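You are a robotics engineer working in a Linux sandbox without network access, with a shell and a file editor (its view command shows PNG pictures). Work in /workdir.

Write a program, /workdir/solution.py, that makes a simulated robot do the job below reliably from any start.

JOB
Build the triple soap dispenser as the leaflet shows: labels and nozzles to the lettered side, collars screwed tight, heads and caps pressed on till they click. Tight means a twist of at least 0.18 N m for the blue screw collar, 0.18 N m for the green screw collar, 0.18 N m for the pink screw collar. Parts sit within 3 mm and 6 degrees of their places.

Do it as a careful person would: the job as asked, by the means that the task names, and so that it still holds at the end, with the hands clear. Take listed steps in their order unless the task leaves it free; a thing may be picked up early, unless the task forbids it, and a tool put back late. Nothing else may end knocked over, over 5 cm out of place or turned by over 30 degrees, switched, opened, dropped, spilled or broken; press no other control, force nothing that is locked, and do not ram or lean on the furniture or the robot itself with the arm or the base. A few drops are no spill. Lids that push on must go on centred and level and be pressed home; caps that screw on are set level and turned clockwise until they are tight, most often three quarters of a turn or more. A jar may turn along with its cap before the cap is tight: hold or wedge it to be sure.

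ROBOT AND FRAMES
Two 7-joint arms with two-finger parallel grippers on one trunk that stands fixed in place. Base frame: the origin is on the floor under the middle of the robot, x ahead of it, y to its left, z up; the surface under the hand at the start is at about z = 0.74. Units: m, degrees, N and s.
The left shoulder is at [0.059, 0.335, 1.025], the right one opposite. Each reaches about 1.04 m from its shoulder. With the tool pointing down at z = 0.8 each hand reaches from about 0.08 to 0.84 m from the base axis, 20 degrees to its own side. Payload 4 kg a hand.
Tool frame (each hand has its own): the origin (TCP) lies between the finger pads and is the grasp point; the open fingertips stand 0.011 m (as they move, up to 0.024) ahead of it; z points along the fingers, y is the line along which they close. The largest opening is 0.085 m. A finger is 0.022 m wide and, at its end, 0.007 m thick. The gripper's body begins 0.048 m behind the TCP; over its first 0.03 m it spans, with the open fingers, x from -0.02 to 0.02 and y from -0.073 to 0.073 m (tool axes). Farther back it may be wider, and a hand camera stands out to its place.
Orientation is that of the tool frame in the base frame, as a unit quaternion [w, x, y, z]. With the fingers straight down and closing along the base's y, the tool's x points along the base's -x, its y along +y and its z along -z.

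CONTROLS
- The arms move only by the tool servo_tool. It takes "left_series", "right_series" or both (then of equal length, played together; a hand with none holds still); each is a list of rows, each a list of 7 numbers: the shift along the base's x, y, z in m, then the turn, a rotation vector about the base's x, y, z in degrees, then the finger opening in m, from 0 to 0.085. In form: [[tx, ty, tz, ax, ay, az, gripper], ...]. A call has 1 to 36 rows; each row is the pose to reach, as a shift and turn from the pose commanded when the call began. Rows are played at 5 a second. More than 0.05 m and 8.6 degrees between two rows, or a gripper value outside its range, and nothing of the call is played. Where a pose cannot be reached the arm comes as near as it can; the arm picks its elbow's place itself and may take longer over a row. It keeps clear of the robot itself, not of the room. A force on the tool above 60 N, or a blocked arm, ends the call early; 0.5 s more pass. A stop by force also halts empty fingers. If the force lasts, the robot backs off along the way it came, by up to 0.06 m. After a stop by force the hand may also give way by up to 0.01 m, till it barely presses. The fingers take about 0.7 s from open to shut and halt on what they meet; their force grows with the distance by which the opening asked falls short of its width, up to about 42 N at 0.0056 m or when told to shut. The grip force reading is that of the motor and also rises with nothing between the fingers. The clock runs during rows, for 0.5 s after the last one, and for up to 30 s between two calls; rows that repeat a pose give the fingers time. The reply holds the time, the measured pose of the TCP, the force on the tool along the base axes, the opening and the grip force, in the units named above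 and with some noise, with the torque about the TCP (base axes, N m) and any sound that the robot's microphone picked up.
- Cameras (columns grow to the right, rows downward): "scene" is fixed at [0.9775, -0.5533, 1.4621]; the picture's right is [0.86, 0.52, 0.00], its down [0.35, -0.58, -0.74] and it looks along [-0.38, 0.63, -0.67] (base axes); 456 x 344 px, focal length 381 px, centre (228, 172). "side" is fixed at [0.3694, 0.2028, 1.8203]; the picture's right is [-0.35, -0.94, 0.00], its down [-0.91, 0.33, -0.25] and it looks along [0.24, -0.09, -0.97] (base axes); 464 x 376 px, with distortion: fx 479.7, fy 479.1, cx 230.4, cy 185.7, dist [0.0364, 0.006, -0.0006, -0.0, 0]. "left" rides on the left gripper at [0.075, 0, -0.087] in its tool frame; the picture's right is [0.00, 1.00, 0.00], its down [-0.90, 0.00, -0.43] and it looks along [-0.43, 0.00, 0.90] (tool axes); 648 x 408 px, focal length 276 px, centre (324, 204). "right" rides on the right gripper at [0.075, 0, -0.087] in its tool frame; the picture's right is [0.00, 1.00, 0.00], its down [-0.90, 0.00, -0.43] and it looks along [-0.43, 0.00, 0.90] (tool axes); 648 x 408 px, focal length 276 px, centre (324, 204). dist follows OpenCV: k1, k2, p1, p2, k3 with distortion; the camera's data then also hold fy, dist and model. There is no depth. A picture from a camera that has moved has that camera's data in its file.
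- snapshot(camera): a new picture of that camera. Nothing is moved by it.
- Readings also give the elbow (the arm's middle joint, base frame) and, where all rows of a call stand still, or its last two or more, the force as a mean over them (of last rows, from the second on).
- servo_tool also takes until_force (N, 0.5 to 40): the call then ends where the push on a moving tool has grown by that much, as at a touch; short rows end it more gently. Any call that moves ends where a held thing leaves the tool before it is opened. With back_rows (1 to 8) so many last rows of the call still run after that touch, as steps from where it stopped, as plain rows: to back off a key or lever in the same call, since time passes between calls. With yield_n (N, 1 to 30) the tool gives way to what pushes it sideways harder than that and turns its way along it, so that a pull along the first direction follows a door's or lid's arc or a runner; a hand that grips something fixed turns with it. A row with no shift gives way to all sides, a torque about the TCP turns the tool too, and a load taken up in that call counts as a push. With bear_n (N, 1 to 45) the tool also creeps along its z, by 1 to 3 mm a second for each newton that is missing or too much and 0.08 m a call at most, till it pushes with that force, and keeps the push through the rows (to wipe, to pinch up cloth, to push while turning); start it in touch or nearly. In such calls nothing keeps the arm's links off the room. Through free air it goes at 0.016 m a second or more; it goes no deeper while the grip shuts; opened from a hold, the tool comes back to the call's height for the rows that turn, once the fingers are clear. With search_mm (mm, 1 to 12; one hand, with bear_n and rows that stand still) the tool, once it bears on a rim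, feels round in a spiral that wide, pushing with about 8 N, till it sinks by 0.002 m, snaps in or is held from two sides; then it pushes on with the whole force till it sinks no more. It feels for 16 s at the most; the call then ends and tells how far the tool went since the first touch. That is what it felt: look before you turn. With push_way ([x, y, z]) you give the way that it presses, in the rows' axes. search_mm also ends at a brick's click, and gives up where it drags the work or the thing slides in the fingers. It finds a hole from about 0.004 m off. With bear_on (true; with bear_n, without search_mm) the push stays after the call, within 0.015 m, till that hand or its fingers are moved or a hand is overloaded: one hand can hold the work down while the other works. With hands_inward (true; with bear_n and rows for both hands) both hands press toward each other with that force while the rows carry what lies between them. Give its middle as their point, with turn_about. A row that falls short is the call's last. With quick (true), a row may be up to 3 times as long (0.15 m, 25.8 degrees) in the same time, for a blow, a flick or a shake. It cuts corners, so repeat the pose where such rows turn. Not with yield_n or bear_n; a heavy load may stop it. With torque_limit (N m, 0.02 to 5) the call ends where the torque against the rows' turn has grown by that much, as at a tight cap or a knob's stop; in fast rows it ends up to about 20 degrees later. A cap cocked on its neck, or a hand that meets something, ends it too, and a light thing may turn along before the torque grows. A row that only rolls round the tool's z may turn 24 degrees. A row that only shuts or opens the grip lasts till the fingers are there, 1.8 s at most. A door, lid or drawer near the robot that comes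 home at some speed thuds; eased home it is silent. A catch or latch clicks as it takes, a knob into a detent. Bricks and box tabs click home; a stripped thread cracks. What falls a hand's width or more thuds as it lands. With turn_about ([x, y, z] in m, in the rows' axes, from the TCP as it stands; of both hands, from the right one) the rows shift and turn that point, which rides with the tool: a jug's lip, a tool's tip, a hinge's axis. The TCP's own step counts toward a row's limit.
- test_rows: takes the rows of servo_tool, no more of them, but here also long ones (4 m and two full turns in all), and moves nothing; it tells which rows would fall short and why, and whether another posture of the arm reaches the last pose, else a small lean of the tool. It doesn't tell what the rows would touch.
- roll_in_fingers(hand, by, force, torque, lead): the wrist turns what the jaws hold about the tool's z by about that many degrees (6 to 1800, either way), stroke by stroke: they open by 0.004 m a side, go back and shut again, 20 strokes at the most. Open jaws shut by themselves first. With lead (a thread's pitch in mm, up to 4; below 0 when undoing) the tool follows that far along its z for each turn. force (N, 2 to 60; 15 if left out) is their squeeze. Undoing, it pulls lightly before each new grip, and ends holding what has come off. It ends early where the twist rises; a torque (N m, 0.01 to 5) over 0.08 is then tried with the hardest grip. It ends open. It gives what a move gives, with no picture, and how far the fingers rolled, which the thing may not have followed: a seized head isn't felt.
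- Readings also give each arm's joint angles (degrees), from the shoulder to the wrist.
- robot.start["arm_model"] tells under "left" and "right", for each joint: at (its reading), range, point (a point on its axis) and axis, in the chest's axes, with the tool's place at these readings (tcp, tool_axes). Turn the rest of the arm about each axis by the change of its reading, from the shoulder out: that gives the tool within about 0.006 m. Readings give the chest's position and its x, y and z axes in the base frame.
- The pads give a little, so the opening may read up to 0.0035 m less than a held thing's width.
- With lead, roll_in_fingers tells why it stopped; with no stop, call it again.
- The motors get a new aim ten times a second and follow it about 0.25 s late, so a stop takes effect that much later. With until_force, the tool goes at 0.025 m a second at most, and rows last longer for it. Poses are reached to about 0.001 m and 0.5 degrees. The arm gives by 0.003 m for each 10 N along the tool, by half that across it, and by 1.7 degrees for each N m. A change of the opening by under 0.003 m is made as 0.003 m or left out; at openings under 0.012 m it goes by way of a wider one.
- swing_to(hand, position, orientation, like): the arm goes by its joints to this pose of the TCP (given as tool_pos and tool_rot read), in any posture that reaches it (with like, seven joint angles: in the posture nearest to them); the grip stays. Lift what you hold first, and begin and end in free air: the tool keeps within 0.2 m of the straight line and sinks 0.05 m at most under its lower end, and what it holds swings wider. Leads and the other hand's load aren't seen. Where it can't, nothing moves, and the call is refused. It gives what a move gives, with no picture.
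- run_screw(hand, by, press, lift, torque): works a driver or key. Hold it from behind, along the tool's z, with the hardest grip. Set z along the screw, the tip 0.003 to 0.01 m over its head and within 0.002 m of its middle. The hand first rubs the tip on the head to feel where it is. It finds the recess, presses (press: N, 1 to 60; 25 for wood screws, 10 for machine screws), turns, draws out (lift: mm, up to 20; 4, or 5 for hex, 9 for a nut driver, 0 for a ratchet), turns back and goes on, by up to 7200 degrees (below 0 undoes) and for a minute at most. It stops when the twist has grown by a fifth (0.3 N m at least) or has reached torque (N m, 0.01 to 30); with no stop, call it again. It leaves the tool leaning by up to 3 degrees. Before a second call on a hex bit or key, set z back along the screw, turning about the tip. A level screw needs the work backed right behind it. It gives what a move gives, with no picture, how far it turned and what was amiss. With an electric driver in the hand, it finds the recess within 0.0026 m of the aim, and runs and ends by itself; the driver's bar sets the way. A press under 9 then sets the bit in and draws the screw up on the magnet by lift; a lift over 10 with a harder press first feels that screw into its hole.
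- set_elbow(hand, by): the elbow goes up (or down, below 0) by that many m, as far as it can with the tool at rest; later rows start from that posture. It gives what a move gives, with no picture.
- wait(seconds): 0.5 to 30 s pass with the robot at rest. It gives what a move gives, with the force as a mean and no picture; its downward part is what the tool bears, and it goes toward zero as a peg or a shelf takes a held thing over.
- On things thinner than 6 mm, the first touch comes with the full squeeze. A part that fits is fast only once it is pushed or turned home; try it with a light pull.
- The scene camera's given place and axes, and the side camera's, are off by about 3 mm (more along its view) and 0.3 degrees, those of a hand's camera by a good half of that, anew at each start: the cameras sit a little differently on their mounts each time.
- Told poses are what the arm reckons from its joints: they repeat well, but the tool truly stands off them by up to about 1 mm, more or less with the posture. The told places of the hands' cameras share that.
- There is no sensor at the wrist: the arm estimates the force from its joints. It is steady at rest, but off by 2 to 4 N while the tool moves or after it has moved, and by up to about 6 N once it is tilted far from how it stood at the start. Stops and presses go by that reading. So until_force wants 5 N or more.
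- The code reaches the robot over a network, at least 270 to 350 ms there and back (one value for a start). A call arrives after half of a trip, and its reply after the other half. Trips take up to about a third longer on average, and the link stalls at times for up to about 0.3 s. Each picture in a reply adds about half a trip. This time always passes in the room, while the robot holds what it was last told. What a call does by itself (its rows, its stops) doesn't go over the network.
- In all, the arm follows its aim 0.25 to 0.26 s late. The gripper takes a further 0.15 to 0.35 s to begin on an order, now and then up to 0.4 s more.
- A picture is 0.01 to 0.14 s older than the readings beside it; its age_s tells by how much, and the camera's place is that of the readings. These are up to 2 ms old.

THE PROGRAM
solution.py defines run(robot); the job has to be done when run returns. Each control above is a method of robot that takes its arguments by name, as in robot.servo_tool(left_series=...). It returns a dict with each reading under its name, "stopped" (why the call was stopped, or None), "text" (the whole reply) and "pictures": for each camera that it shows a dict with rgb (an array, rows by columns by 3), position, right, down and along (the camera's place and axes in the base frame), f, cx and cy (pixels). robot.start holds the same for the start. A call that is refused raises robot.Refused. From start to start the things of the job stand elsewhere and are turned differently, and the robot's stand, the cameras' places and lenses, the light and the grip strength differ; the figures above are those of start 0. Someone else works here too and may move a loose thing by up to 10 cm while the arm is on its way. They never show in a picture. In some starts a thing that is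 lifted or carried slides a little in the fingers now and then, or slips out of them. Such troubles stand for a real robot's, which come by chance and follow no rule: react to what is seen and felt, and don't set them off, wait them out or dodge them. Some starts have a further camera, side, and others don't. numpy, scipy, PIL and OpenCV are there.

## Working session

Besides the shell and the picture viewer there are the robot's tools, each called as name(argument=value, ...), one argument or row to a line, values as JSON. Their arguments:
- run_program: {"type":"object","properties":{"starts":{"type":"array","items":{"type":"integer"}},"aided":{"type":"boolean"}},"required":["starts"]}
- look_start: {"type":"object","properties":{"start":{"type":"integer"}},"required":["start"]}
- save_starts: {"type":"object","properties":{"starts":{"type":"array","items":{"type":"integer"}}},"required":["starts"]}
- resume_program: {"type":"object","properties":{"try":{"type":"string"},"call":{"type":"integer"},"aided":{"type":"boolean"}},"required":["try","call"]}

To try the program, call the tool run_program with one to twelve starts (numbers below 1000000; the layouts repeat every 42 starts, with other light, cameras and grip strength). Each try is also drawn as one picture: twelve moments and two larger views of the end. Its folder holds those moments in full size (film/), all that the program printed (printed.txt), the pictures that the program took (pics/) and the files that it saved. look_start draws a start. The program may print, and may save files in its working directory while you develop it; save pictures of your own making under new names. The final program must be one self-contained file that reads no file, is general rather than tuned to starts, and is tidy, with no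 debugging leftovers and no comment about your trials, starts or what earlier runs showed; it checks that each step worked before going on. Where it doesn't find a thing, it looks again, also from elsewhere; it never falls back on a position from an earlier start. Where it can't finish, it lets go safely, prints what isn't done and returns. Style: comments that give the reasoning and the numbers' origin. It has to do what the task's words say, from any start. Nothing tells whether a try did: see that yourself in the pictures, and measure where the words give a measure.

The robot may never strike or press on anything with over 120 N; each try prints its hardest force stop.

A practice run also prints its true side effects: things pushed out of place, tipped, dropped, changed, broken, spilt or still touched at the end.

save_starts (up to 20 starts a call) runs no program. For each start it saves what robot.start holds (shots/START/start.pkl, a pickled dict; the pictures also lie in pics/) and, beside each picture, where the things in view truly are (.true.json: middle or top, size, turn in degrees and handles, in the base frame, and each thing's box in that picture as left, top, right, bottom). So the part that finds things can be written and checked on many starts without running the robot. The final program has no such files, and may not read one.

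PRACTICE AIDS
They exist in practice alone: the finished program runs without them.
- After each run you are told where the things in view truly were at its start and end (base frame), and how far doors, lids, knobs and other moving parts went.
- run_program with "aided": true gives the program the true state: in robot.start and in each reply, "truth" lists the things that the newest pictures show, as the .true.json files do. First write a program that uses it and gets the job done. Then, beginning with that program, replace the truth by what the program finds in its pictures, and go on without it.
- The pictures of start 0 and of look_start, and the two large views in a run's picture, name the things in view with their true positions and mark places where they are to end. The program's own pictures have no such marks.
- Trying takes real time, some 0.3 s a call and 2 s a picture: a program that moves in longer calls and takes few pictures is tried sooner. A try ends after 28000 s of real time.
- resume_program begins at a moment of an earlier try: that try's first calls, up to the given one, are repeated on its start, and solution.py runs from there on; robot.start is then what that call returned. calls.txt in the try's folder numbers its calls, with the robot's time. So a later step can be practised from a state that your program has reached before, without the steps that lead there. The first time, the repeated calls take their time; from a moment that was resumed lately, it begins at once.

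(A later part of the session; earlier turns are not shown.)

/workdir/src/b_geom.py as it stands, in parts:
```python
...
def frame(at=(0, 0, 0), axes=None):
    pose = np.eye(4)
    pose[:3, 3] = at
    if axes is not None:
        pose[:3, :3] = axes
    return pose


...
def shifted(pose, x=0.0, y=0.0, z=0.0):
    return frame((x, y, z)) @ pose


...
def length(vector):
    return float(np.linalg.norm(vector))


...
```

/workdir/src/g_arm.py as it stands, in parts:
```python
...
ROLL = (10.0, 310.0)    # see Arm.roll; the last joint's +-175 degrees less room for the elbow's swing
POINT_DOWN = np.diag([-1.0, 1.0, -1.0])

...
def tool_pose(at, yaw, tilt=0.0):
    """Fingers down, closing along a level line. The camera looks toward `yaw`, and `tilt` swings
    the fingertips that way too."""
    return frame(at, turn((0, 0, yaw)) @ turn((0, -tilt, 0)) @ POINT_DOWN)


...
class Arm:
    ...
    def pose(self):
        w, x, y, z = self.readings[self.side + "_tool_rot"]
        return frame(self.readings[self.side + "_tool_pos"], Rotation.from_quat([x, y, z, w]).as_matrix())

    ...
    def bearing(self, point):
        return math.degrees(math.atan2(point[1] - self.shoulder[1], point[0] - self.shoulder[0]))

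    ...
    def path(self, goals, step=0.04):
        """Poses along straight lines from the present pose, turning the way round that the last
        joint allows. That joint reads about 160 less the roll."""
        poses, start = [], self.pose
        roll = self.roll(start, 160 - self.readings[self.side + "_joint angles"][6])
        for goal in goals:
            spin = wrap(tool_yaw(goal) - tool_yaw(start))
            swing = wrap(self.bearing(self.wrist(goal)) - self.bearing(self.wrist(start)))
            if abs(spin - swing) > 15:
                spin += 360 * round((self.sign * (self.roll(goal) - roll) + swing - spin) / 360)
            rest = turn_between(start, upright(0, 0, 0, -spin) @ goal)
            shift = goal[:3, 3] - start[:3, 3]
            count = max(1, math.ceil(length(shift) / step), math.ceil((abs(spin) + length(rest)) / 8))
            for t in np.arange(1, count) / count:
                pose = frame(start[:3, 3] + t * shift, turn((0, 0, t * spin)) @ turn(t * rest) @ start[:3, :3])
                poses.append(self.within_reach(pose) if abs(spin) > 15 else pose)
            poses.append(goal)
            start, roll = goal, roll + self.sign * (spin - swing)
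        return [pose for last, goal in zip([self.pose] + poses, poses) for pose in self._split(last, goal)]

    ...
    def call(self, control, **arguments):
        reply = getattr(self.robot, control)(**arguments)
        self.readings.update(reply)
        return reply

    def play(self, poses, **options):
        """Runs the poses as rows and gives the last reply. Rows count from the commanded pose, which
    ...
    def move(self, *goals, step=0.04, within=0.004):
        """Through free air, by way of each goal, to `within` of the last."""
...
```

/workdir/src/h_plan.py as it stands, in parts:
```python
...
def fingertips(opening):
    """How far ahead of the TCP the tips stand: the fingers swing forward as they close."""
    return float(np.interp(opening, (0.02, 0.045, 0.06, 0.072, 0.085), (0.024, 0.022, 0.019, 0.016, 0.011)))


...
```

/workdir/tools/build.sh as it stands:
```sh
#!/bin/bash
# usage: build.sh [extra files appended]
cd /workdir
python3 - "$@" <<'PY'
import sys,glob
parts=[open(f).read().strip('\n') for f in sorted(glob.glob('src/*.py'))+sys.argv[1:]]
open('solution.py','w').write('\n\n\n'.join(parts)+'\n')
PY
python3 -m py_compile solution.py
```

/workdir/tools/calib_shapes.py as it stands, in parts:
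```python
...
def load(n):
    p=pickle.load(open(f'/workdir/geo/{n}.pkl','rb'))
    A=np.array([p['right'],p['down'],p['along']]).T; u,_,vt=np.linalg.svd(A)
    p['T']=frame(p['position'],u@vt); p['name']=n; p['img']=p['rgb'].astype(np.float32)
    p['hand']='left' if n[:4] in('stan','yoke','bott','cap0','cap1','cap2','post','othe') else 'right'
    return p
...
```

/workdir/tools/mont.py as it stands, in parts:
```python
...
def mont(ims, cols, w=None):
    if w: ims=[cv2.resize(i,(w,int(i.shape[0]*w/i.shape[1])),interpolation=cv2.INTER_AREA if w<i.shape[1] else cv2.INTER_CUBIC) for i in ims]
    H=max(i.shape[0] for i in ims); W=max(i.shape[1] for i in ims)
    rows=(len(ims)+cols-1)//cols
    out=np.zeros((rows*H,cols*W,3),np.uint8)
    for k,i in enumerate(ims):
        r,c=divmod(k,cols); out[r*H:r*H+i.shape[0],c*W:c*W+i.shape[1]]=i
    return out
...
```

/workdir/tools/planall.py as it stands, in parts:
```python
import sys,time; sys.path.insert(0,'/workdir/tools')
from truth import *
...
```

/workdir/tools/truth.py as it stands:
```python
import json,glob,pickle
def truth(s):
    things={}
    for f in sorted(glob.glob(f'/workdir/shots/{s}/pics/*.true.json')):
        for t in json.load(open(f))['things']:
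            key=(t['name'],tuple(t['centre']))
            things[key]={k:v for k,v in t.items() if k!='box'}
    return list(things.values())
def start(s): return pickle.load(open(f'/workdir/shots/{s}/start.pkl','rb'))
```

```bash
cd /workdir
python3 -c "
import sys; sys.path.insert(0,'tools')
from truth import *; from mont import *
ims=[]
for d,n in [('013','green bottle'),('013','yoke'),('013','cap1'),('013','insert1'),('016','green collar'),('017','blue head')]:
    for k in (1,3,4):
        p=pickle.load(open(f'runs/{d}_start2/{n}_{k}.pkl','rb')); ims.append(lab(p['rgb'].copy(),f'{n} {k}'))
cv2.imwrite('view/a.png',mont(ims,3,520)[:,:,::-1])
"
```

```text
(no output)
```

View /workdir/view/a.png

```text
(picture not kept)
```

```bash
cd /workdir && python3 - <<'EOF'
import sys; sys.path.insert(0,'/workdir/tools')
from truth import *
for s in range(42):
    d=start(s)
    for k in('left','right'):
        j=d[k+'_joint angles']
        if j[1]<8 or abs(j[2])>60: print(s,k,j,end=' | ')
s=open('/workdir/src/g_arm.py').read()
s+='''
    def facing(self, at, roll, tilt=0.0):
        """The tool at this point, turned by `roll` from looking straight out."""
        return tool_pose(at, self.bearing(at) + self.sign * roll, tilt)

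    def park(self):
        """Out on its own side, yet far enough from the shoulder that the upper arm leans forward."""
        goal = self.facing(PARK[self.side], np.clip(self.roll(self.pose), 90, 230))
        if length(self.pose[:3, 3] - goal[:3, 3]) > 0.02:
            self.move(shifted(self.pose, z=max(0.0, 0.95 - self.pose[2, 3])), goal)

    def untwist(self):
        """Turning the tool swings the elbow round, and once the upper arm leans back the arm cannot
        find its way out again. So it is then swung into a plain posture, away from wall and shelf."""
        joints = self.readings[self.side + "_joint angles"]
        if joints[1] > 3 and abs(joints[2]) < 75:
            return
        goal = self.facing(CLEARING[self.side], np.clip(self.roll(self.pose), 110, 230))
        self.play(self.path([frame(goal[:3, 3], self.pose[:3, :3])]))
        x, y, z, w = map(float, Rotation.from_matrix(goal[:3, :3]).as_quat())
        try:
            self.call("swing_to", hand=self.side, position=list(CLEARING[self.side]), orientation=[w, x, y, z],
                      like=[-self.sign * self.bearing(goal[:3, 3]), 12, 0, 100, 0, 70, 175 - self.roll(goal)])
        except self.robot.Refused:
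            pass
'''
s=s.replace('POINT_DOWN = np','''PARK = {"left": (0.45, 0.48, 1.02), "right": (0.40, -0.60, 1.02)}
CLEARING = {"left": (0.38, 0.13, 1.0), "right": (0.38, -0.54, 1.0)}
POINT_DOWN = np''')
open('/workdir/src/g_arm.py','w').write(s)
EOF
cat > dev/survey.py <<'EOF'
import pickle
def run(robot):
    rd=dict(robot.start)
    L,R=Arm(robot,'left',rd),Arm(robot,'right',rd)
    pics=[]; log=[]
    S=[t for t in robot.start['truth'] if 'stand' in t['name']][0]['centre']
    def look(a,g,tag):
        a.move(g); p=dict(robot.snapshot(camera=a.side)['pictures'][a.side]); p.update(tool=a.pose,side=a.side,width=a.width,tag=tag); pics.append(p)
        log.append((a.side,tag,rd['time_s'],round(a.roll(a.pose)),rd[a.side+'_joint angles'],rd[a.side+'_elbow']))
    R.untwist(); R.park(); L.untwist()
    for a,o in((L,R),(R,L)):
        o.park(); s=a.sign
        for x,y,roll,tilt in [(.62,.42,40,12),(.62,.14,40,12),(.52,.14,115,0),(.52,.42,80,0),(.42,.42,170,10),(.42,.14,205,10)]:
            look(a,a.facing((x,s*y,1.02),roll,tilt),'survey')
        d=np.array(S[:2])-a.shoulder[:2]; at=a.shoulder[:2]+d*np.clip(length(d),.38,.62)/length(d)
        for roll in(290,205,120,35): look(a,a.facing((*at,.93),roll),'calib')
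    R.park()
    p=dict(robot.snapshot(camera='scene')['pictures']['scene']); p.update(side='scene',tag='scene'); pics.append(p)
    pickle.dump(dict(pics=pics,start={k:v for k,v in robot.start.items() if k!='pictures'},log=log),open('survey.pkl','wb'))
EOF
tools/build.sh dev/survey.py
```

```text
2 right [-42.2, 39.1, -73.8, 91.2, 38.1, 78.9, 144.3] | 3 right [-36.9, 30.2, -75.2, 81.3, 29.1, 90.1, 144.1] | 4 right [-39.1, 34.6, -82.6, 83.0, 34.0, 91.6, 139.2] | 5 left [138.4, -49.4, 83.6, 95.0, 48.9, 91.4, 123.4] | 6 right [-34.8, 29.6, -72.8, 79.9, 28.1, 90.4, 144.6] | 7 left [-21.7, 36.2, -67.6, 80.1, 33.3, 85.2, 135.6] | 8 right [-52.1, 34.1, -90.4, 88.9, 33.9, 91.0, 142.7] | 11 right [-46.2, 34.8, -86.1, 88.5, 34.6, 89.0, 140.2] | 12 right [-40.1, 38.7, -83.2, 91.4, 38.7, 84.5, 134.6] | 13 left [131.6, -44.8, 75.7, 88.3, 44.2, 101.1, 129.3] | 14 left [-41.5, 29.4, -72.1, 92.4, 28.3, 79.3, 146.1] | 15 left [-40.3, 31.1, -72.3, 93.5, 30.3, 77.8, 143.8] | 17 right [-44.2, 37.5, -86.1, 91.1, 37.5, 86.6, 136.7] | 19 right [27.9, 31.8, 65.4, 91.5, -29.6, 76.1, -138.4] | 20 right [-46.3, 33.3, -85.3, 87.2, 33.2, 89.7, 141.8] | 23 left [35.8, 25.4, 65.2, 83.7, -22.8, 85.5, -150.8] | 24 right [-45.9, 30.7, -82.9, 84.6, 30.6, 91.0, 144.8] | 25 right [-39.2, 34.4, -82.2, 83.4, 34.0, 91.1, 139.5] | 26 left [133.3, -45.3, 79.5, 91.3, 44.7, 96.5, 128.4] | 27 right [-50.7, 34.9, -90.0, 89.9, 35.1, 90.0, 140.9] | 28 right [-29.8, 21.7, -71.8, 86.0, 20.6, 87.1, 138.2] | 29 right [-34.4, 34.5, -77.8, 83.0, 33.6, 89.0, 138.6] | 30 left [124.3, -41.1, 76.7, 91.6, 40.3, 97.3, 134.5] | 33 right [-33.0, 34.2, -70.6, 90.5, 32.7, 78.7, 139.1] | 34 right [-28.6, 22.1, -71.3, 85.7, 20.8, 87.1, 137.6] | 35 right [-35.1, 32.1, -75.3, 82.5, 31.0, 88.7, 141.5] | 36 right [-38.0, 39.2, -67.9, 82.5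, 36.3, 82.2, 150.1] | 38 left [132.5, -43.8, 77.1, 87.0, 43.4, 101.0, 130.2] | 39 right [-48.3, 29.2, -81.7, 86.5, 28.8, 89.0, 147.2] | 41 right [35.5, 25.6, 64.2, 87.6, -23.1, 81.3, -150.0] | 
```

run_program(
  starts=[0,5,7,10,14,19,23,24,29,33,37,41],
  aided=true,
)

```text
start 0: the program ran to its end; ended at 87 s after 44 calls; force stops 0; side effects: none; picture: runs/018_start0/film.png
truly, at the start (base frame, m): dispenser stand middle [0.639, 0.11, 0.796], turned -89.0 degrees; blue dispenser bottle middle [0.502, 0.462, 0.796], turned 18.0 degrees; pump insert middle [0.752, -0.226, 0.812], turned -125.0 degrees; green dispenser bottle middle [0.548, 0.288, 0.796], turned 78.0 degrees; pump insert middle [0.723, -0.267, 0.812], turned -125.0 degrees; pink dispenser bottle middle [0.544, 0.126, 0.796], turned 158.0 degrees; pump insert middle [0.695, -0.308, 0.812], turned -125.0 degrees; yoke plate middle [0.621, 0.394, 0.758], turned -92.0 degrees; blue screw collar middle [0.492, -0.102, 0.749], turned -97.0 degrees; blue pump head middle [0.535, 0.05, 0.75], turned 154.0 degrees; green screw collar middle [0.545, -0.338, 0.749], turned -135.0 degrees; green pump head middle [0.513, -0.196, 0.75], turned -102.0 degrees; pink screw collar middle [0.745, -0.067, 0.749], turned -17.0 degrees; pink pump head middle [0.616, -0.11, 0.75], turned -32.0 degrees; lock cap middle [0.799, 0.318, 0.749], turned 87.0 degrees; lock cap middle [0.778, 0.421, 0.749], turned 14.0 degrees
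truly, at the end (base frame, m): dispenser stand middle [0.639, 0.11, 0.796], turned -89.0 degrees; blue dispenser bottle middle [0.502, 0.462, 0.796], turned 18.0 degrees; pump insert middle [0.752, -0.226, 0.812], turned -125.0 degrees; green dispenser bottle middle [0.548, 0.288, 0.796], turned 78.0 degrees; pump insert middle [0.723, -0.267, 0.812], turned -125.0 degrees; pink dispenser bottle middle [0.544, 0.126, 0.796], turned 158.0 degrees; pump insert middle [0.695, -0.308, 0.812], turned -125.0 degrees; yoke plate middle [0.621, 0.394, 0.758], turned -92.0 degrees; blue screw collar middle [0.492, -0.102, 0.749], turned -97.0 degrees; blue pump head middle [0.535, 0.05, 0.75], turned 154.0 degrees; green screw collar middle [0.545, -0.338, 0.749], turned -135.0 degrees; green pump head middle [0.513, -0.196, 0.75], turned -102.0 degrees; pink screw collar middle [0.745, -0.067, 0.749], turned -17.0 degrees; pink pump head middle [0.616, -0.11, 0.75], turned -32.0 degrees; lock cap middle [0.799, 0.318, 0.749], turned 87.0 degrees; lock cap middle [0.778, 0.421, 0.749], turned 14.0 degrees

start 5: the program ran to its end; ended at 94 s after 46 calls; force stops 0; side effects: none; picture: runs/018_start5/film.png
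truly, at the start (base frame, m): dispenser stand middle [0.563, 0.109, 0.796], turned -82.0 degrees; blue dispenser bottle middle [0.687, 0.108, 0.796], turned 159.0 degrees; pump insert middle [0.605, -0.13, 0.812], turned -116.0 degrees; green dispenser bottle middle [0.399, 0.339, 0.796], turned -18.0 degrees; pump insert middle [0.583, -0.175, 0.812], turned -116.0 degrees; pink dispenser bottle middle [0.42, 0.168, 0.796], turned -119.0 degrees; pump insert middle [0.561, -0.22, 0.812], turned -116.0 degrees; yoke plate middle [0.535, 0.416, 0.758], turned -100.0 degrees; blue screw collar middle [0.653, -0.338, 0.749], turned -92.0 degrees; blue pump head middle [0.446, -0.316, 0.75], turned 137.0 degrees; green screw collar middle [0.417, -0.036, 0.749], turned 109.0 degrees; green pump head middle [0.666, 0.024, 0.75], turned -132.0 degrees; pink screw collar middle [0.423, -0.126, 0.749], turned 174.0 degrees; pink pump head middle [0.396, 0.072, 0.75], turned -162.0 degrees; lock cap middle [0.692, 0.191, 0.749], turned 99.0 degrees; lock cap middle [0.701, 0.512, 0.749], turned 62.0 degrees
truly, at the end (base frame, m): dispenser stand middle [0.563, 0.109, 0.796], turned -82.0 degrees; blue dispenser bottle middle [0.687, 0.108, 0.796], turned 159.0 degrees; pump insert middle [0.605, -0.13, 0.812], turned -116.0 degrees; green dispenser bottle middle [0.399, 0.339, 0.796], turned -18.0 degrees; pump insert middle [0.583, -0.175, 0.812], turned -116.0 degrees; pink dispenser bottle middle [0.42, 0.168, 0.796], turned -119.0 degrees; pump insert middle [0.561, -0.22, 0.812], turned -116.0 degrees; yoke plate middle [0.535, 0.416, 0.758], turned -100.0 degrees; blue screw collar middle [0.653, -0.338, 0.749], turned -92.0 degrees; green screw collar middle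 [0.417, -0.036, 0.749], turned 109.0 degrees; green pump head middle [0.666, 0.024, 0.75], turned -132.0 degrees; pink screw collar middle [0.423, -0.126, 0.749], turned 174.0 degrees; pink pump head middle [0.396, 0.072, 0.75], turned -162.0 degrees; lock cap middle [0.692, 0.191, 0.749], turned 99.0 degrees; lock cap middle [0.701, 0.512, 0.749], turned 62.0 degrees; yoke rest middle [0.535, 0.416, 0.747], turned -100.0 degrees

start 7: the program ran to its end; ended at 86 s after 44 calls; force stops 0; side effects: none; picture: runs/018_start7/film.png
truly, at the start (base frame, m): dispenser stand middle [0.613, 0.018, 0.796], turned 90.0 degrees; blue dispenser bottle middle [0.72, 0.068, 0.796], turned -11.0 degrees; pump insert middle [0.643, -0.222, 0.812], turned -92.0 degrees; green dispenser bottle middle [0.675, 0.246, 0.796], turned 161.0 degrees; pump insert middle [0.642, -0.272, 0.812], turned -92.0 degrees; pink dispenser bottle middle [0.78, -0.036, 0.796], turned 77.0 degrees; pump insert middle [0.64, -0.322, 0.812], turned -92.0 degrees; yoke plate middle [0.562, 0.326, 0.758], turned -85.0 degrees; blue screw collar middle [0.474, 0.036, 0.749], turned 12.0 degrees; blue pump head middle [0.485, -0.475, 0.75], turned -76.0 degrees; green screw collar middle [0.552, -0.18, 0.749], turned -97.0 degrees; green pump head middle [0.694, -0.013, 0.75], turned -171.0 degrees; pink screw collar middle [0.704, -0.117, 0.749], turned -84.0 degrees; pink pump head middle [0.506, -0.063, 0.75], turned -111.0 degrees; lock cap middle [0.42, 0.017, 0.749], turned 107.0 degrees; lock cap middle [0.649, 0.351, 0.749], turned 85.0 degrees
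truly, at the end (base frame, m): dispenser stand middle [0.613, 0.018, 0.796], turned 90.0 degrees; blue dispenser bottle middle [0.72, 0.068, 0.796], turned -11.0 degrees; pump insert middle [0.643, -0.222, 0.812], turned -92.0 degrees; green dispenser bottle middle [0.675, 0.246, 0.796], turned 161.0 degrees; pump insert middle [0.642, -0.272, 0.812], turned -92.0 degrees; pink dispenser bottle middle [0.78, -0.036, 0.796], turned 77.0 degrees; pump insert middle [0.64, -0.322, 0.812], turned -92.0 degrees; yoke plate middle [0.562, 0.326, 0.758], turned -85.0 degrees; blue screw collar middle [0.474, 0.036, 0.749], turned 12.0 degrees; blue pump head middle [0.485, -0.475, 0.75], turned -76.0 degrees; green screw collar middle [0.552, -0.18, 0.749], turned -97.0 degrees; green pump head middle [0.694, -0.013, 0.75], turned -171.0 degrees; pink screw collar middle [0.704, -0.117, 0.749], turned -84.0 degrees; pink pump head middle [0.506, -0.063, 0.75], turned -111.0 degrees; lock cap middle [0.42, 0.017, 0.749], turned 107.0 degrees; lock cap middle [0.649, 0.351, 0.749], turned 85.0 degrees

start 10: the program ran to its end; ended at 88 s after 45 calls; force stops 0; side effects: none; picture: runs/018_start10/film.png
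truly, at the start (base frame, m): dispenser stand middle [0.333, -0.062, 0.796], turned 92.0 degrees; blue dispenser bottle middle [0.494, 0.023, 0.796], turned 126.0 degrees; pump insert middle [0.637, -0.403, 0.812], turned -117.0 degrees; green dispenser bottle middle [0.54, 0.192, 0.796], turned 105.0 degrees; pump insert middle [0.614, -0.448, 0.812], turned -117.0 degrees; pink dispenser bottle middle [0.501, -0.094, 0.796], turned -150.0 degrees; pump insert middle [0.592, -0.493, 0.812], turned -117.0 degrees; yoke plate middle [0.439, 0.222, 0.758], turned -80.0 degrees; blue screw collar middle [0.394, -0.491, 0.749], turned -69.0 degrees; blue pump head middle [0.333, -0.373, 0.75], turned -124.0 degrees; green screw collar middle [0.476, -0.44, 0.749], turned 161.0 degrees; green pump head middle [0.568, -0.106, 0.75], turned -14.0 degrees; pink screw collar middle [0.463, -0.288, 0.749], turned 132.0 degrees; pink pump head middle [0.463, -0.193, 0.75], turned 81.0 degrees; lock cap middle [0.355, 0.212, 0.749], turned -12.0 degrees; lock cap middle [0.433, -0.1, 0.749], turned 17.0 degrees
truly, at the end (base frame, m): dispenser stand middle [0.333, -0.062, 0.796], turned 92.0 degrees; blue dispenser bottle middle [0.494, 0.023, 0.796], turned 126.0 degrees; pump insert middle [0.637, -0.403, 0.812], turned -117.0 degrees; green dispenser bottle middle [0.54, 0.192, 0.796], turned 105.0 degrees; pump insert middle [0.614, -0.448, 0.812], turned -117.0 degrees; pink dispenser bottle middle [0.501, -0.094, 0.796], turned -150.0 degrees; pump insert middle [0.592, -0.493, 0.812], turned -117.0 degrees; yoke plate middle [0.439, 0.222, 0.758], turned -80.0 degrees; blue screw collar middle [0.394, -0.491, 0.749], turned -69.0 degrees; blue pump head middle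 [0.333, -0.373, 0.75], turned -124.0 degrees; green screw collar middle [0.476, -0.44, 0.749], turned 161.0 degrees; green pump head middle [0.568, -0.106, 0.75], turned -14.0 degrees; pink screw collar middle [0.463, -0.288, 0.749], turned 132.0 degrees; pink pump head middle [0.463, -0.193, 0.75], turned 81.0 degrees; lock cap middle [0.355, 0.212, 0.749], turned -12.0 degrees; lock cap middle [0.433, -0.1, 0.749], turned 17.0 degrees

start 14: the program ran to its end; ended at 87 s after 45 calls; force stops 0; side effects: none; picture: runs/018_start14/film.png
truly, at the start (base frame, m): dispenser stand middle [0.737, 0.169, 0.796], turned 91.0 degrees; blue dispenser bottle middle [0.513, 0.349, 0.796], turned 77.0 degrees; pump insert middle [0.725, -0.103, 0.812], turned -88.0 degrees; green dispenser bottle middle [0.507, 0.21, 0.796], turned -97.0 degrees; pump insert middle [0.726, -0.153, 0.812], turned -88.0 degrees; pink dispenser bottle middle [0.555, 0.506, 0.796], turned 165.0 degrees; pump insert middle [0.727, -0.203, 0.812], turned -88.0 degrees; yoke plate middle [0.635, 0.3, 0.758], turned -86.0 degrees; blue screw collar middle [0.808, -0.118, 0.749], turned 167.0 degrees; blue pump head middle [0.854, -0.206, 0.75], turned 83.0 degrees; green screw collar middle [0.639, -0.201, 0.749], turned -22.0 degrees; green pump head middle [0.559, -0.219, 0.75], turned 83.0 degrees; pink screw collar middle [0.557, -0.079, 0.749], turned -76.0 degrees; pink pump head middle [0.636, 0.078, 0.75], turned 92.0 degrees; lock cap middle [0.562, 0.127, 0.749], turned -96.0 degrees; lock cap middle [0.721, 0.451, 0.749], turned -126.0 degrees
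truly, at the end (base frame, m): dispenser stand middle [0.737, 0.169, 0.796], turned 91.0 degrees; blue dispenser bottle middle [0.513, 0.349, 0.796], turned 77.0 degrees; pump insert middle [0.725, -0.103, 0.812], turned -88.0 degrees; green dispenser bottle middle [0.507, 0.21, 0.796], turned -97.0 degrees; pump insert middle [0.726, -0.153, 0.812], turned -88.0 degrees; pink dispenser bottle middle [0.555, 0.506, 0.796], turned 165.0 degrees; pump insert middle [0.727, -0.203, 0.812], turned -88.0 degrees; yoke plate middle [0.635, 0.3, 0.758], turned -86.0 degrees; blue screw collar middle [0.808, -0.118, 0.749], turned 167.0 degrees; blue pump head middle [0.854, -0.206, 0.75], turned 83.0 degrees; green screw collar middle [0.639, -0.201, 0.749], turned -22.0 degrees; green pump head middle [0.559, -0.219, 0.75], turned 83.0 degrees; pink screw collar middle [0.557, -0.079, 0.749], turned -76.0 degrees; pink pump head middle [0.636, 0.078, 0.75], turned 92.0 degrees; lock cap middle [0.562, 0.127, 0.749], turned -96.0 degrees; lock cap middle [0.721, 0.451, 0.749], turned -126.0 degrees

start 19: the program ran to its end; ended at 87 s after 45 calls; force stops 0; side effects: none; picture: runs/018_start19/film.png
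truly, at the start (base frame, m): dispenser stand middle [0.595, -0.094, 0.796], turned -35.0 degrees; blue dispenser bottle middle [0.779, 0.024, 0.796], turned 29.0 degrees; pump insert middle [0.572, -0.352, 0.812], turned -90.0 degrees; green dispenser bottle middle [0.687, 0.091, 0.796], turned 88.0 degrees; pump insert middle [0.572, -0.402, 0.812], turned -90.0 degrees; pink dispenser bottle middle [0.654, 0.213, 0.796], turned 101.0 degrees; pump insert middle [0.573, -0.452, 0.812], turned -90.0 degrees; yoke plate middle [0.57, 0.19, 0.758], turned -90.0 degrees; blue screw collar middle [0.774, -0.199, 0.749], turned 22.0 degrees; blue pump head middle [0.492, -0.476, 0.75], turned 45.0 degrees; green screw collar middle [0.535, -0.243, 0.749], turned -145.0 degrees; green pump head middle [0.623, -0.244, 0.75], turned -113.0 degrees; pink screw collar middle [0.79, -0.075, 0.749], turned -62.0 degrees; pink pump head middle [0.721, -0.27, 0.75], turned -154.0 degrees; lock cap middle [0.696, 0.154, 0.749], turned 60.0 degrees; lock cap middle [0.489, 0.102, 0.749], turned -20.0 degrees
truly, at the end (base frame, m): dispenser stand middle [0.595, -0.094, 0.796], turned -35.0 degrees; blue dispenser bottle middle [0.779, 0.024, 0.796], turned 29.0 degrees; pump insert middle [0.572, -0.352, 0.812], turned -90.0 degrees; green dispenser bottle middle [0.687, 0.091, 0.796], turned 88.0 degrees; pump insert middle [0.572, -0.402, 0.812], turned -90.0 degrees; pink dispenser bottle middle [0.654, 0.213, 0.796], turned 101.0 degrees; pump insert middle [0.573, -0.452, 0.812], turned -90.0 degrees; yoke plate middle [0.57, 0.19, 0.758], turned -90.0 degrees; blue screw collar middle [0.774, -0.199, 0.749], turned 22.0 degrees; blue pump head middle [0.492, -0.476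, 0.75], turned 45.0 degrees; green screw collar middle [0.535, -0.243, 0.749], turned -145.0 degrees; green pump head middle [0.623, -0.244, 0.75], turned -113.0 degrees; pink screw collar middle [0.79, -0.075, 0.749], turned -62.0 degrees; pink pump head middle [0.721, -0.27, 0.75], turned -154.0 degrees; lock cap middle [0.696, 0.154, 0.749], turned 60.0 degrees; lock cap middle [0.489, 0.102, 0.749], turned -20.0 degrees

start 23: the program ran to its end; ended at 92 s after 46 calls; force stops 0; side effects: none; picture: runs/018_start23/film.png
truly, at the start (base frame, m): dispenser stand middle [0.474, 0.098, 0.796], turned -93.0 degrees; blue dispenser bottle middle [0.515, 0.499, 0.796], turned 21.0 degrees; pump insert middle [0.461, -0.151, 0.812], turned -87.0 degrees; green dispenser bottle middle [0.612, 0.306, 0.796], turned 147.0 degrees; pump insert middle [0.463, -0.201, 0.812], turned -87.0 degrees; pink dispenser bottle middle [0.625, 0.103, 0.796], turned 84.0 degrees; pump insert middle [0.466, -0.251, 0.812], turned -87.0 degrees; yoke plate middle [0.427, 0.391, 0.758], turned -85.0 degrees; blue screw collar middle [0.297, -0.013, 0.749], turned 31.0 degrees; blue pump head middle [0.363, 0.0, 0.75], turned -106.0 degrees; green screw collar middle [0.468, -0.071, 0.749], turned 99.0 degrees; green pump head middle [0.289, -0.166, 0.75], turned -135.0 degrees; pink screw collar middle [0.354, -0.092, 0.749], turned 155.0 degrees; pink pump head middle [0.447, -0.356, 0.75], turned 174.0 degrees; lock cap middle [0.27, 0.113, 0.749], turned -21.0 degrees; lock cap middle [0.301, 0.328, 0.749], turned 30.0 degrees
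truly, at the end (base frame, m): dispenser stand middle [0.474, 0.098, 0.796], turned -93.0 degrees; blue dispenser bottle middle [0.515, 0.499, 0.796], turned 21.0 degrees; pump insert middle [0.461, -0.151, 0.812], turned -87.0 degrees; green dispenser bottle middle [0.612, 0.306, 0.796], turned 147.0 degrees; pump insert middle [0.463, -0.201, 0.812], turned -87.0 degrees; pink dispenser bottle middle [0.625, 0.103, 0.796], turned 84.0 degrees; pump insert middle [0.466, -0.251, 0.812], turned -87.0 degrees; yoke plate middle [0.427, 0.391, 0.758], turned -85.0 degrees; blue screw collar middle [0.297, -0.013, 0.749], turned 31.0 degrees; blue pump head middle [0.363, 0.0, 0.75], turned -106.0 degrees; green screw collar middle [0.468, -0.071, 0.749], turned 99.0 degrees; green pump head middle [0.289, -0.166, 0.75], turned -135.0 degrees; pink screw collar middle [0.354, -0.092, 0.749], turned 155.0 degrees; pink pump head middle [0.447, -0.356, 0.75], turned 174.0 degrees; lock cap middle [0.27, 0.113, 0.749], turned -21.0 degrees; lock cap middle [0.301, 0.328, 0.749], turned 30.0 degrees

start 24: the program ran to its end; ended at 104 s after 48 calls; force stops 0; side effects: none; picture: runs/018_start24/film.png
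truly, at the start (base frame, m): dispenser stand middle [0.666, -0.121, 0.796], turned -117.0 degrees; blue dispenser bottle middle [0.476, -0.017, 0.796], turned -99.0 degrees; pump insert middle [0.688, -0.324, 0.812], turned -75.0 degrees; green dispenser bottle middle [0.414, 0.202, 0.796], turned 146.0 degrees; pump insert middle [0.702, -0.372, 0.812], turned -75.0 degrees; pink dispenser bottle middle [0.69, 0.07, 0.796], turned -46.0 degrees; pump insert middle [0.715, -0.42, 0.812], turned -75.0 degrees; yoke plate middle [0.521, 0.195, 0.758], turned -91.0 degrees; blue screw collar middle [0.486, -0.517, 0.749], turned 104.0 degrees; blue pump head middle [0.461, -0.402, 0.75], turned 4.0 degrees; green screw collar middle [0.43, -0.208, 0.749], turned -90.0 degrees; green pump head middle [0.415, 0.093, 0.75], turned 6.0 degrees; pink screw collar middle [0.402, -0.396, 0.749], turned -70.0 degrees; pink pump head middle [0.605, -0.444, 0.75], turned -30.0 degrees; lock cap middle [0.54, -0.131, 0.749], turned 7.0 degrees; lock cap middle [0.61, 0.266, 0.749], turned -52.0 degrees
truly, at the end (base frame, m): dispenser stand middle [0.666, -0.121, 0.796], turned -117.0 degrees; blue dispenser bottle middle [0.476, -0.017, 0.796], turned -99.0 degrees; pump insert middle [0.688, -0.324, 0.812], turned -75.0 degrees; green dispenser bottle middle [0.414, 0.202, 0.796], turned 146.0 degrees; pump insert middle [0.702, -0.372, 0.812], turned -75.0 degrees; pink dispenser bottle middle [0.69, 0.07, 0.796], turned -46.0 degrees; pump insert middle [0.715, -0.42, 0.812], turned -75.0 degrees; yoke plate middle [0.521, 0.195, 0.758], turned -91.0 degrees; blue screw collar middle [0.486, -0.517, 0.749], turned 104.0 degrees; blue pump head middle [0.461, -0.402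, 0.75], turned 4.0 degrees; green screw collar middle [0.43, -0.208, 0.749], turned -90.0 degrees; green pump head middle [0.415, 0.093, 0.75], turned 6.0 degrees; pink screw collar middle [0.402, -0.396, 0.749], turned -70.0 degrees; pink pump head middle [0.605, -0.444, 0.75], turned -30.0 degrees; lock cap middle [0.54, -0.131, 0.749], turned 7.0 degrees; lock cap middle [0.61, 0.266, 0.749], turned -52.0 degrees

start 29: the program ran to its end; ended at 110 s after 48 calls; force stops 0; side effects: none; picture: runs/018_start29/film.png
truly, at the start (base frame, m): dispenser stand middle [0.668, 0.004, 0.796], turned 44.0 degrees; blue dispenser bottle middle [0.781, 0.213, 0.796], turned -177.0 degrees; pump insert middle [0.615, -0.294, 0.812], turned -114.0 degrees; green dispenser bottle middle [0.736, 0.426, 0.796], turned 169.0 degrees; pump insert middle [0.595, -0.34, 0.812], turned -114.0 degrees; pink dispenser bottle middle [0.481, 0.052, 0.796], turned 69.0 degrees; pump insert middle [0.575, -0.385, 0.812], turned -114.0 degrees; yoke plate middle [0.619, 0.302, 0.758], turned -78.0 degrees; blue screw collar middle [0.876, -0.291, 0.749], turned 87.0 degrees; blue pump head middle [0.63, -0.525, 0.75], turned -110.0 degrees; green screw collar middle [0.711, -0.207, 0.749], turned 68.0 degrees; green pump head middle [0.474, -0.28, 0.75], turned 38.0 degrees; pink screw collar middle [0.614, -0.158, 0.749], turned 17.0 degrees; pink pump head middle [0.407, -0.453, 0.75], turned 120.0 degrees; lock cap middle [0.514, 0.219, 0.749], turned 161.0 degrees; lock cap middle [0.724, 0.163, 0.749], turned 63.0 degrees
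truly, at the end (base frame, m): dispenser stand middle [0.668, 0.004, 0.796], turned 44.0 degrees; blue dispenser bottle middle [0.781, 0.213, 0.796], turned -177.0 degrees; pump insert middle [0.615, -0.294, 0.812], turned -114.0 degrees; green dispenser bottle middle [0.736, 0.426, 0.796], turned 169.0 degrees; pump insert middle [0.595, -0.34, 0.812], turned -114.0 degrees; pink dispenser bottle middle [0.481, 0.052, 0.796], turned 69.0 degrees; pump insert middle [0.575, -0.385, 0.812], turned -114.0 degrees; yoke plate middle [0.619, 0.302, 0.758], turned -78.0 degrees; blue screw collar middle [0.876, -0.291, 0.749], turned 87.0 degrees; blue pump head middle [0.63, -0.525, 0.75], turned -110.0 degrees; green screw collar middle [0.711, -0.207, 0.749], turned 68.0 degrees; green pump head middle [0.474, -0.28, 0.75], turned 38.0 degrees; pink screw collar middle [0.614, -0.158, 0.749], turned 17.0 degrees; pink pump head middle [0.407, -0.453, 0.75], turned 120.0 degrees; lock cap middle [0.514, 0.219, 0.749], turned 161.0 degrees; lock cap middle [0.724, 0.163, 0.749], turned 63.0 degrees

start 33: the program ran to its end; ended at 85 s after 44 calls; force stops 0; side effects: none; picture: runs/018_start33/film.png
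truly, at the start (base frame, m): dispenser stand middle [0.674, -0.158, 0.796], turned 18.0 degrees; blue dispenser bottle middle [0.517, 0.376, 0.796], turned 147.0 degrees; pump insert middle [0.789, -0.335, 0.812], turned -123.0 degrees; green dispenser bottle middle [0.745, 0.231, 0.796], turned 123.0 degrees; pump insert middle [0.761, -0.377, 0.812], turned -123.0 degrees; pink dispenser bottle middle [0.541, 0.212, 0.796], turned -21.0 degrees; pump insert middle [0.733, -0.418, 0.812], turned -123.0 degrees; yoke plate middle [0.651, 0.224, 0.758], turned -96.0 degrees; blue screw collar middle [0.543, -0.367, 0.749], turned -88.0 degrees; blue pump head middle [0.623, -0.52, 0.75], turned 32.0 degrees; green screw collar middle [0.746, -0.539, 0.749], turned -75.0 degrees; green pump head middle [0.483, -0.082, 0.75], turned 4.0 degrees; pink screw collar middle [0.669, 0.0, 0.749], turned 154.0 degrees; pink pump head middle [0.567, -0.303, 0.75], turned 9.0 degrees; lock cap middle [0.465, 0.112, 0.749], turned 131.0 degrees; lock cap middle [0.517, 0.295, 0.749], turned 126.0 degrees
truly, at the end (base frame, m): dispenser stand middle [0.674, -0.158, 0.796], turned 18.0 degrees; blue dispenser bottle middle [0.517, 0.376, 0.796], turned 147.0 degrees; pump insert middle [0.789, -0.335, 0.812], turned -123.0 degrees; green dispenser bottle middle [0.745, 0.231, 0.796], turned 123.0 degrees; pump insert middle [0.761, -0.377, 0.812], turned -123.0 degrees; pink dispenser bottle middle [0.541, 0.212, 0.796], turned -21.0 degrees; pump insert middle [0.733, -0.418, 0.812], turned -123.0 degrees; yoke plate middle [0.651, 0.224, 0.758], turned -96.0 degrees; blue screw collar middle [0.543, -0.367, 0.749], turned -88.0 degrees; blue pump head middle [0.623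, -0.52, 0.75], turned 32.0 degrees; green screw collar middle [0.746, -0.539, 0.749], turned -75.0 degrees; green pump head middle [0.483, -0.082, 0.75], turned 4.0 degrees; pink screw collar middle [0.669, 0.0, 0.749], turned 154.0 degrees; pink pump head middle [0.567, -0.303, 0.75], turned 9.0 degrees; lock cap middle [0.465, 0.112, 0.749], turned 131.0 degrees; lock cap middle [0.517, 0.295, 0.749], turned 126.0 degrees

start 37: the program ran to its end; ended at 86 s after 44 calls; force stops 0; side effects: none; picture: runs/018_start37/film.png
truly, at the start (base frame, m): dispenser stand middle [0.446, -0.052, 0.796], turned -3.0 degrees; blue dispenser bottle middle [0.587, 0.171, 0.796], turned -138.0 degrees; pump insert middle [0.42, -0.227, 0.812], turned -68.0 degrees; green dispenser bottle middle [0.562, 0.341, 0.796], turned 55.0 degrees; pump insert middle [0.438, -0.273, 0.812], turned -68.0 degrees; pink dispenser bottle middle [0.295, 0.141, 0.796], turned 155.0 degrees; pump insert middle [0.457, -0.319, 0.812], turned -68.0 degrees; yoke plate middle [0.481, 0.17, 0.758], turned -88.0 degrees; blue screw collar middle [0.621, -0.252, 0.749], turned -95.0 degrees; blue pump head middle [0.612, -0.154, 0.75], turned 87.0 degrees; green screw collar middle [0.314, -0.329, 0.749], turned -44.0 degrees; green pump head middle [0.31, -0.464, 0.75], turned 49.0 degrees; pink screw collar middle [0.284, -0.251, 0.749], turned -111.0 degrees; pink pump head middle [0.501, -0.444, 0.75], turned -97.0 degrees; lock cap middle [0.401, 0.186, 0.749], turned -12.0 degrees; lock cap middle [0.301, 0.245, 0.749], turned -79.0 degrees
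truly, at the end (base frame, m): dispenser stand middle [0.446, -0.052, 0.796], turned -3.0 degrees; blue dispenser bottle middle [0.587, 0.171, 0.796], turned -138.0 degrees; pump insert middle [0.42, -0.227, 0.812], turned -68.0 degrees; green dispenser bottle middle [0.562, 0.341, 0.796], turned 55.0 degrees; pump insert middle [0.438, -0.273, 0.812], turned -68.0 degrees; pink dispenser bottle middle [0.295, 0.141, 0.796], turned 155.0 degrees; pump insert middle [0.457, -0.319, 0.812], turned -68.0 degrees; yoke plate middle [0.481, 0.17, 0.758], turned -88.0 degrees; blue pump head middle [0.612, -0.154, 0.75], turned 87.0 degrees; green screw collar middle [0.314, -0.329, 0.749], turned -44.0 degrees; green pump head middle [0.31, -0.464, 0.75], turned 49.0 degrees; pink screw collar middle [0.284, -0.251, 0.749], turned -111.0 degrees; pink pump head middle [0.501, -0.444, 0.75], turned -97.0 degrees; lock cap middle [0.401, 0.186, 0.749], turned -12.0 degrees; lock cap middle [0.301, 0.245, 0.749], turned -79.0 degrees; carry caddy middle [0.788, 0.45, 0.845], turned -99.0 degrees

start 41: the program ran to its end; ended at 90 s after 45 calls; force stops 0; side effects: none; picture: runs/018_start41/film.png
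truly, at the start (base frame, m): dispenser stand middle [0.57, -0.177, 0.796], turned -175.0 degrees; blue dispenser bottle middle [0.381, 0.116, 0.796], turned -125.0 degrees; pump insert middle [0.685, -0.375, 0.812], turned -103.0 degrees; green dispenser bottle middle [0.625, 0.379, 0.796], turned 136.0 degrees; pump insert middle [0.674, -0.424, 0.812], turned -103.0 degrees; pink dispenser bottle middle [0.492, 0.007, 0.796], turned 167.0 degrees; pump insert middle [0.662, -0.473, 0.812], turned -103.0 degrees; yoke plate middle [0.487, 0.218, 0.758], turned -103.0 degrees; blue screw collar middle [0.558, -0.299, 0.749], turned 56.0 degrees; blue pump head middle [0.329, -0.394, 0.75], turned 122.0 degrees; green screw collar middle [0.398, -0.166, 0.749], turned -7.0 degrees; green pump head middle [0.411, -0.359, 0.75], turned -63.0 degrees; pink screw collar middle [0.564, -0.501, 0.749], turned 19.0 degrees; pink pump head middle [0.536, -0.385, 0.75], turned 19.0 degrees; lock cap middle [0.329, 0.215, 0.749], turned -116.0 degrees; lock cap middle [0.357, 0.013, 0.749], turned -116.0 degrees
truly, at the end (base frame, m): dispenser stand middle [0.57, -0.177, 0.796], turned -175.0 degrees; blue dispenser bottle middle [0.381, 0.116, 0.796], turned -125.0 degrees; pump insert middle [0.685, -0.375, 0.812], turned -103.0 degrees; green dispenser bottle middle [0.625, 0.379, 0.796], turned 136.0 degrees; pump insert middle [0.674, -0.424, 0.812], turned -103.0 degrees; pink dispenser bottle middle [0.492, 0.007, 0.796], turned 167.0 degrees; pump insert middle [0.662, -0.473, 0.812], turned -103.0 degrees; yoke plate middle [0.487, 0.218, 0.758], turned -103.0 degrees; blue screw collar middle [0.558, -0.299, 0.749], turned 56.0 degrees; blue pump head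 middle [0.329, -0.394, 0.75], turned 122.0 degrees; green screw collar middle [0.398, -0.166, 0.749], turned -7.0 degrees; green pump head middle [0.411, -0.359, 0.75], turned -63.0 degrees; pink screw collar middle [0.564, -0.501, 0.749], turned 19.0 degrees; pink pump head middle [0.536, -0.385, 0.75], turned 19.0 degrees; lock cap middle [0.329, 0.215, 0.749], turned -116.0 degrees; lock cap middle [0.357, 0.013, 0.749], turned -116.0 degrees
```

```bash
cd /workdir && ls runs/*/survey.pkl
```

```text
runs/009_start3/survey.pkl
runs/018_start0/survey.pkl
runs/018_start10/survey.pkl
runs/018_start14/survey.pkl
runs/018_start19/survey.pkl
runs/018_start23/survey.pkl
runs/018_start24/survey.pkl
runs/018_start29/survey.pkl
runs/018_start33/survey.pkl
runs/018_start37/survey.pkl
runs/018_start41/survey.pkl
runs/018_start5/survey.pkl
runs/018_start7/survey.pkl
```

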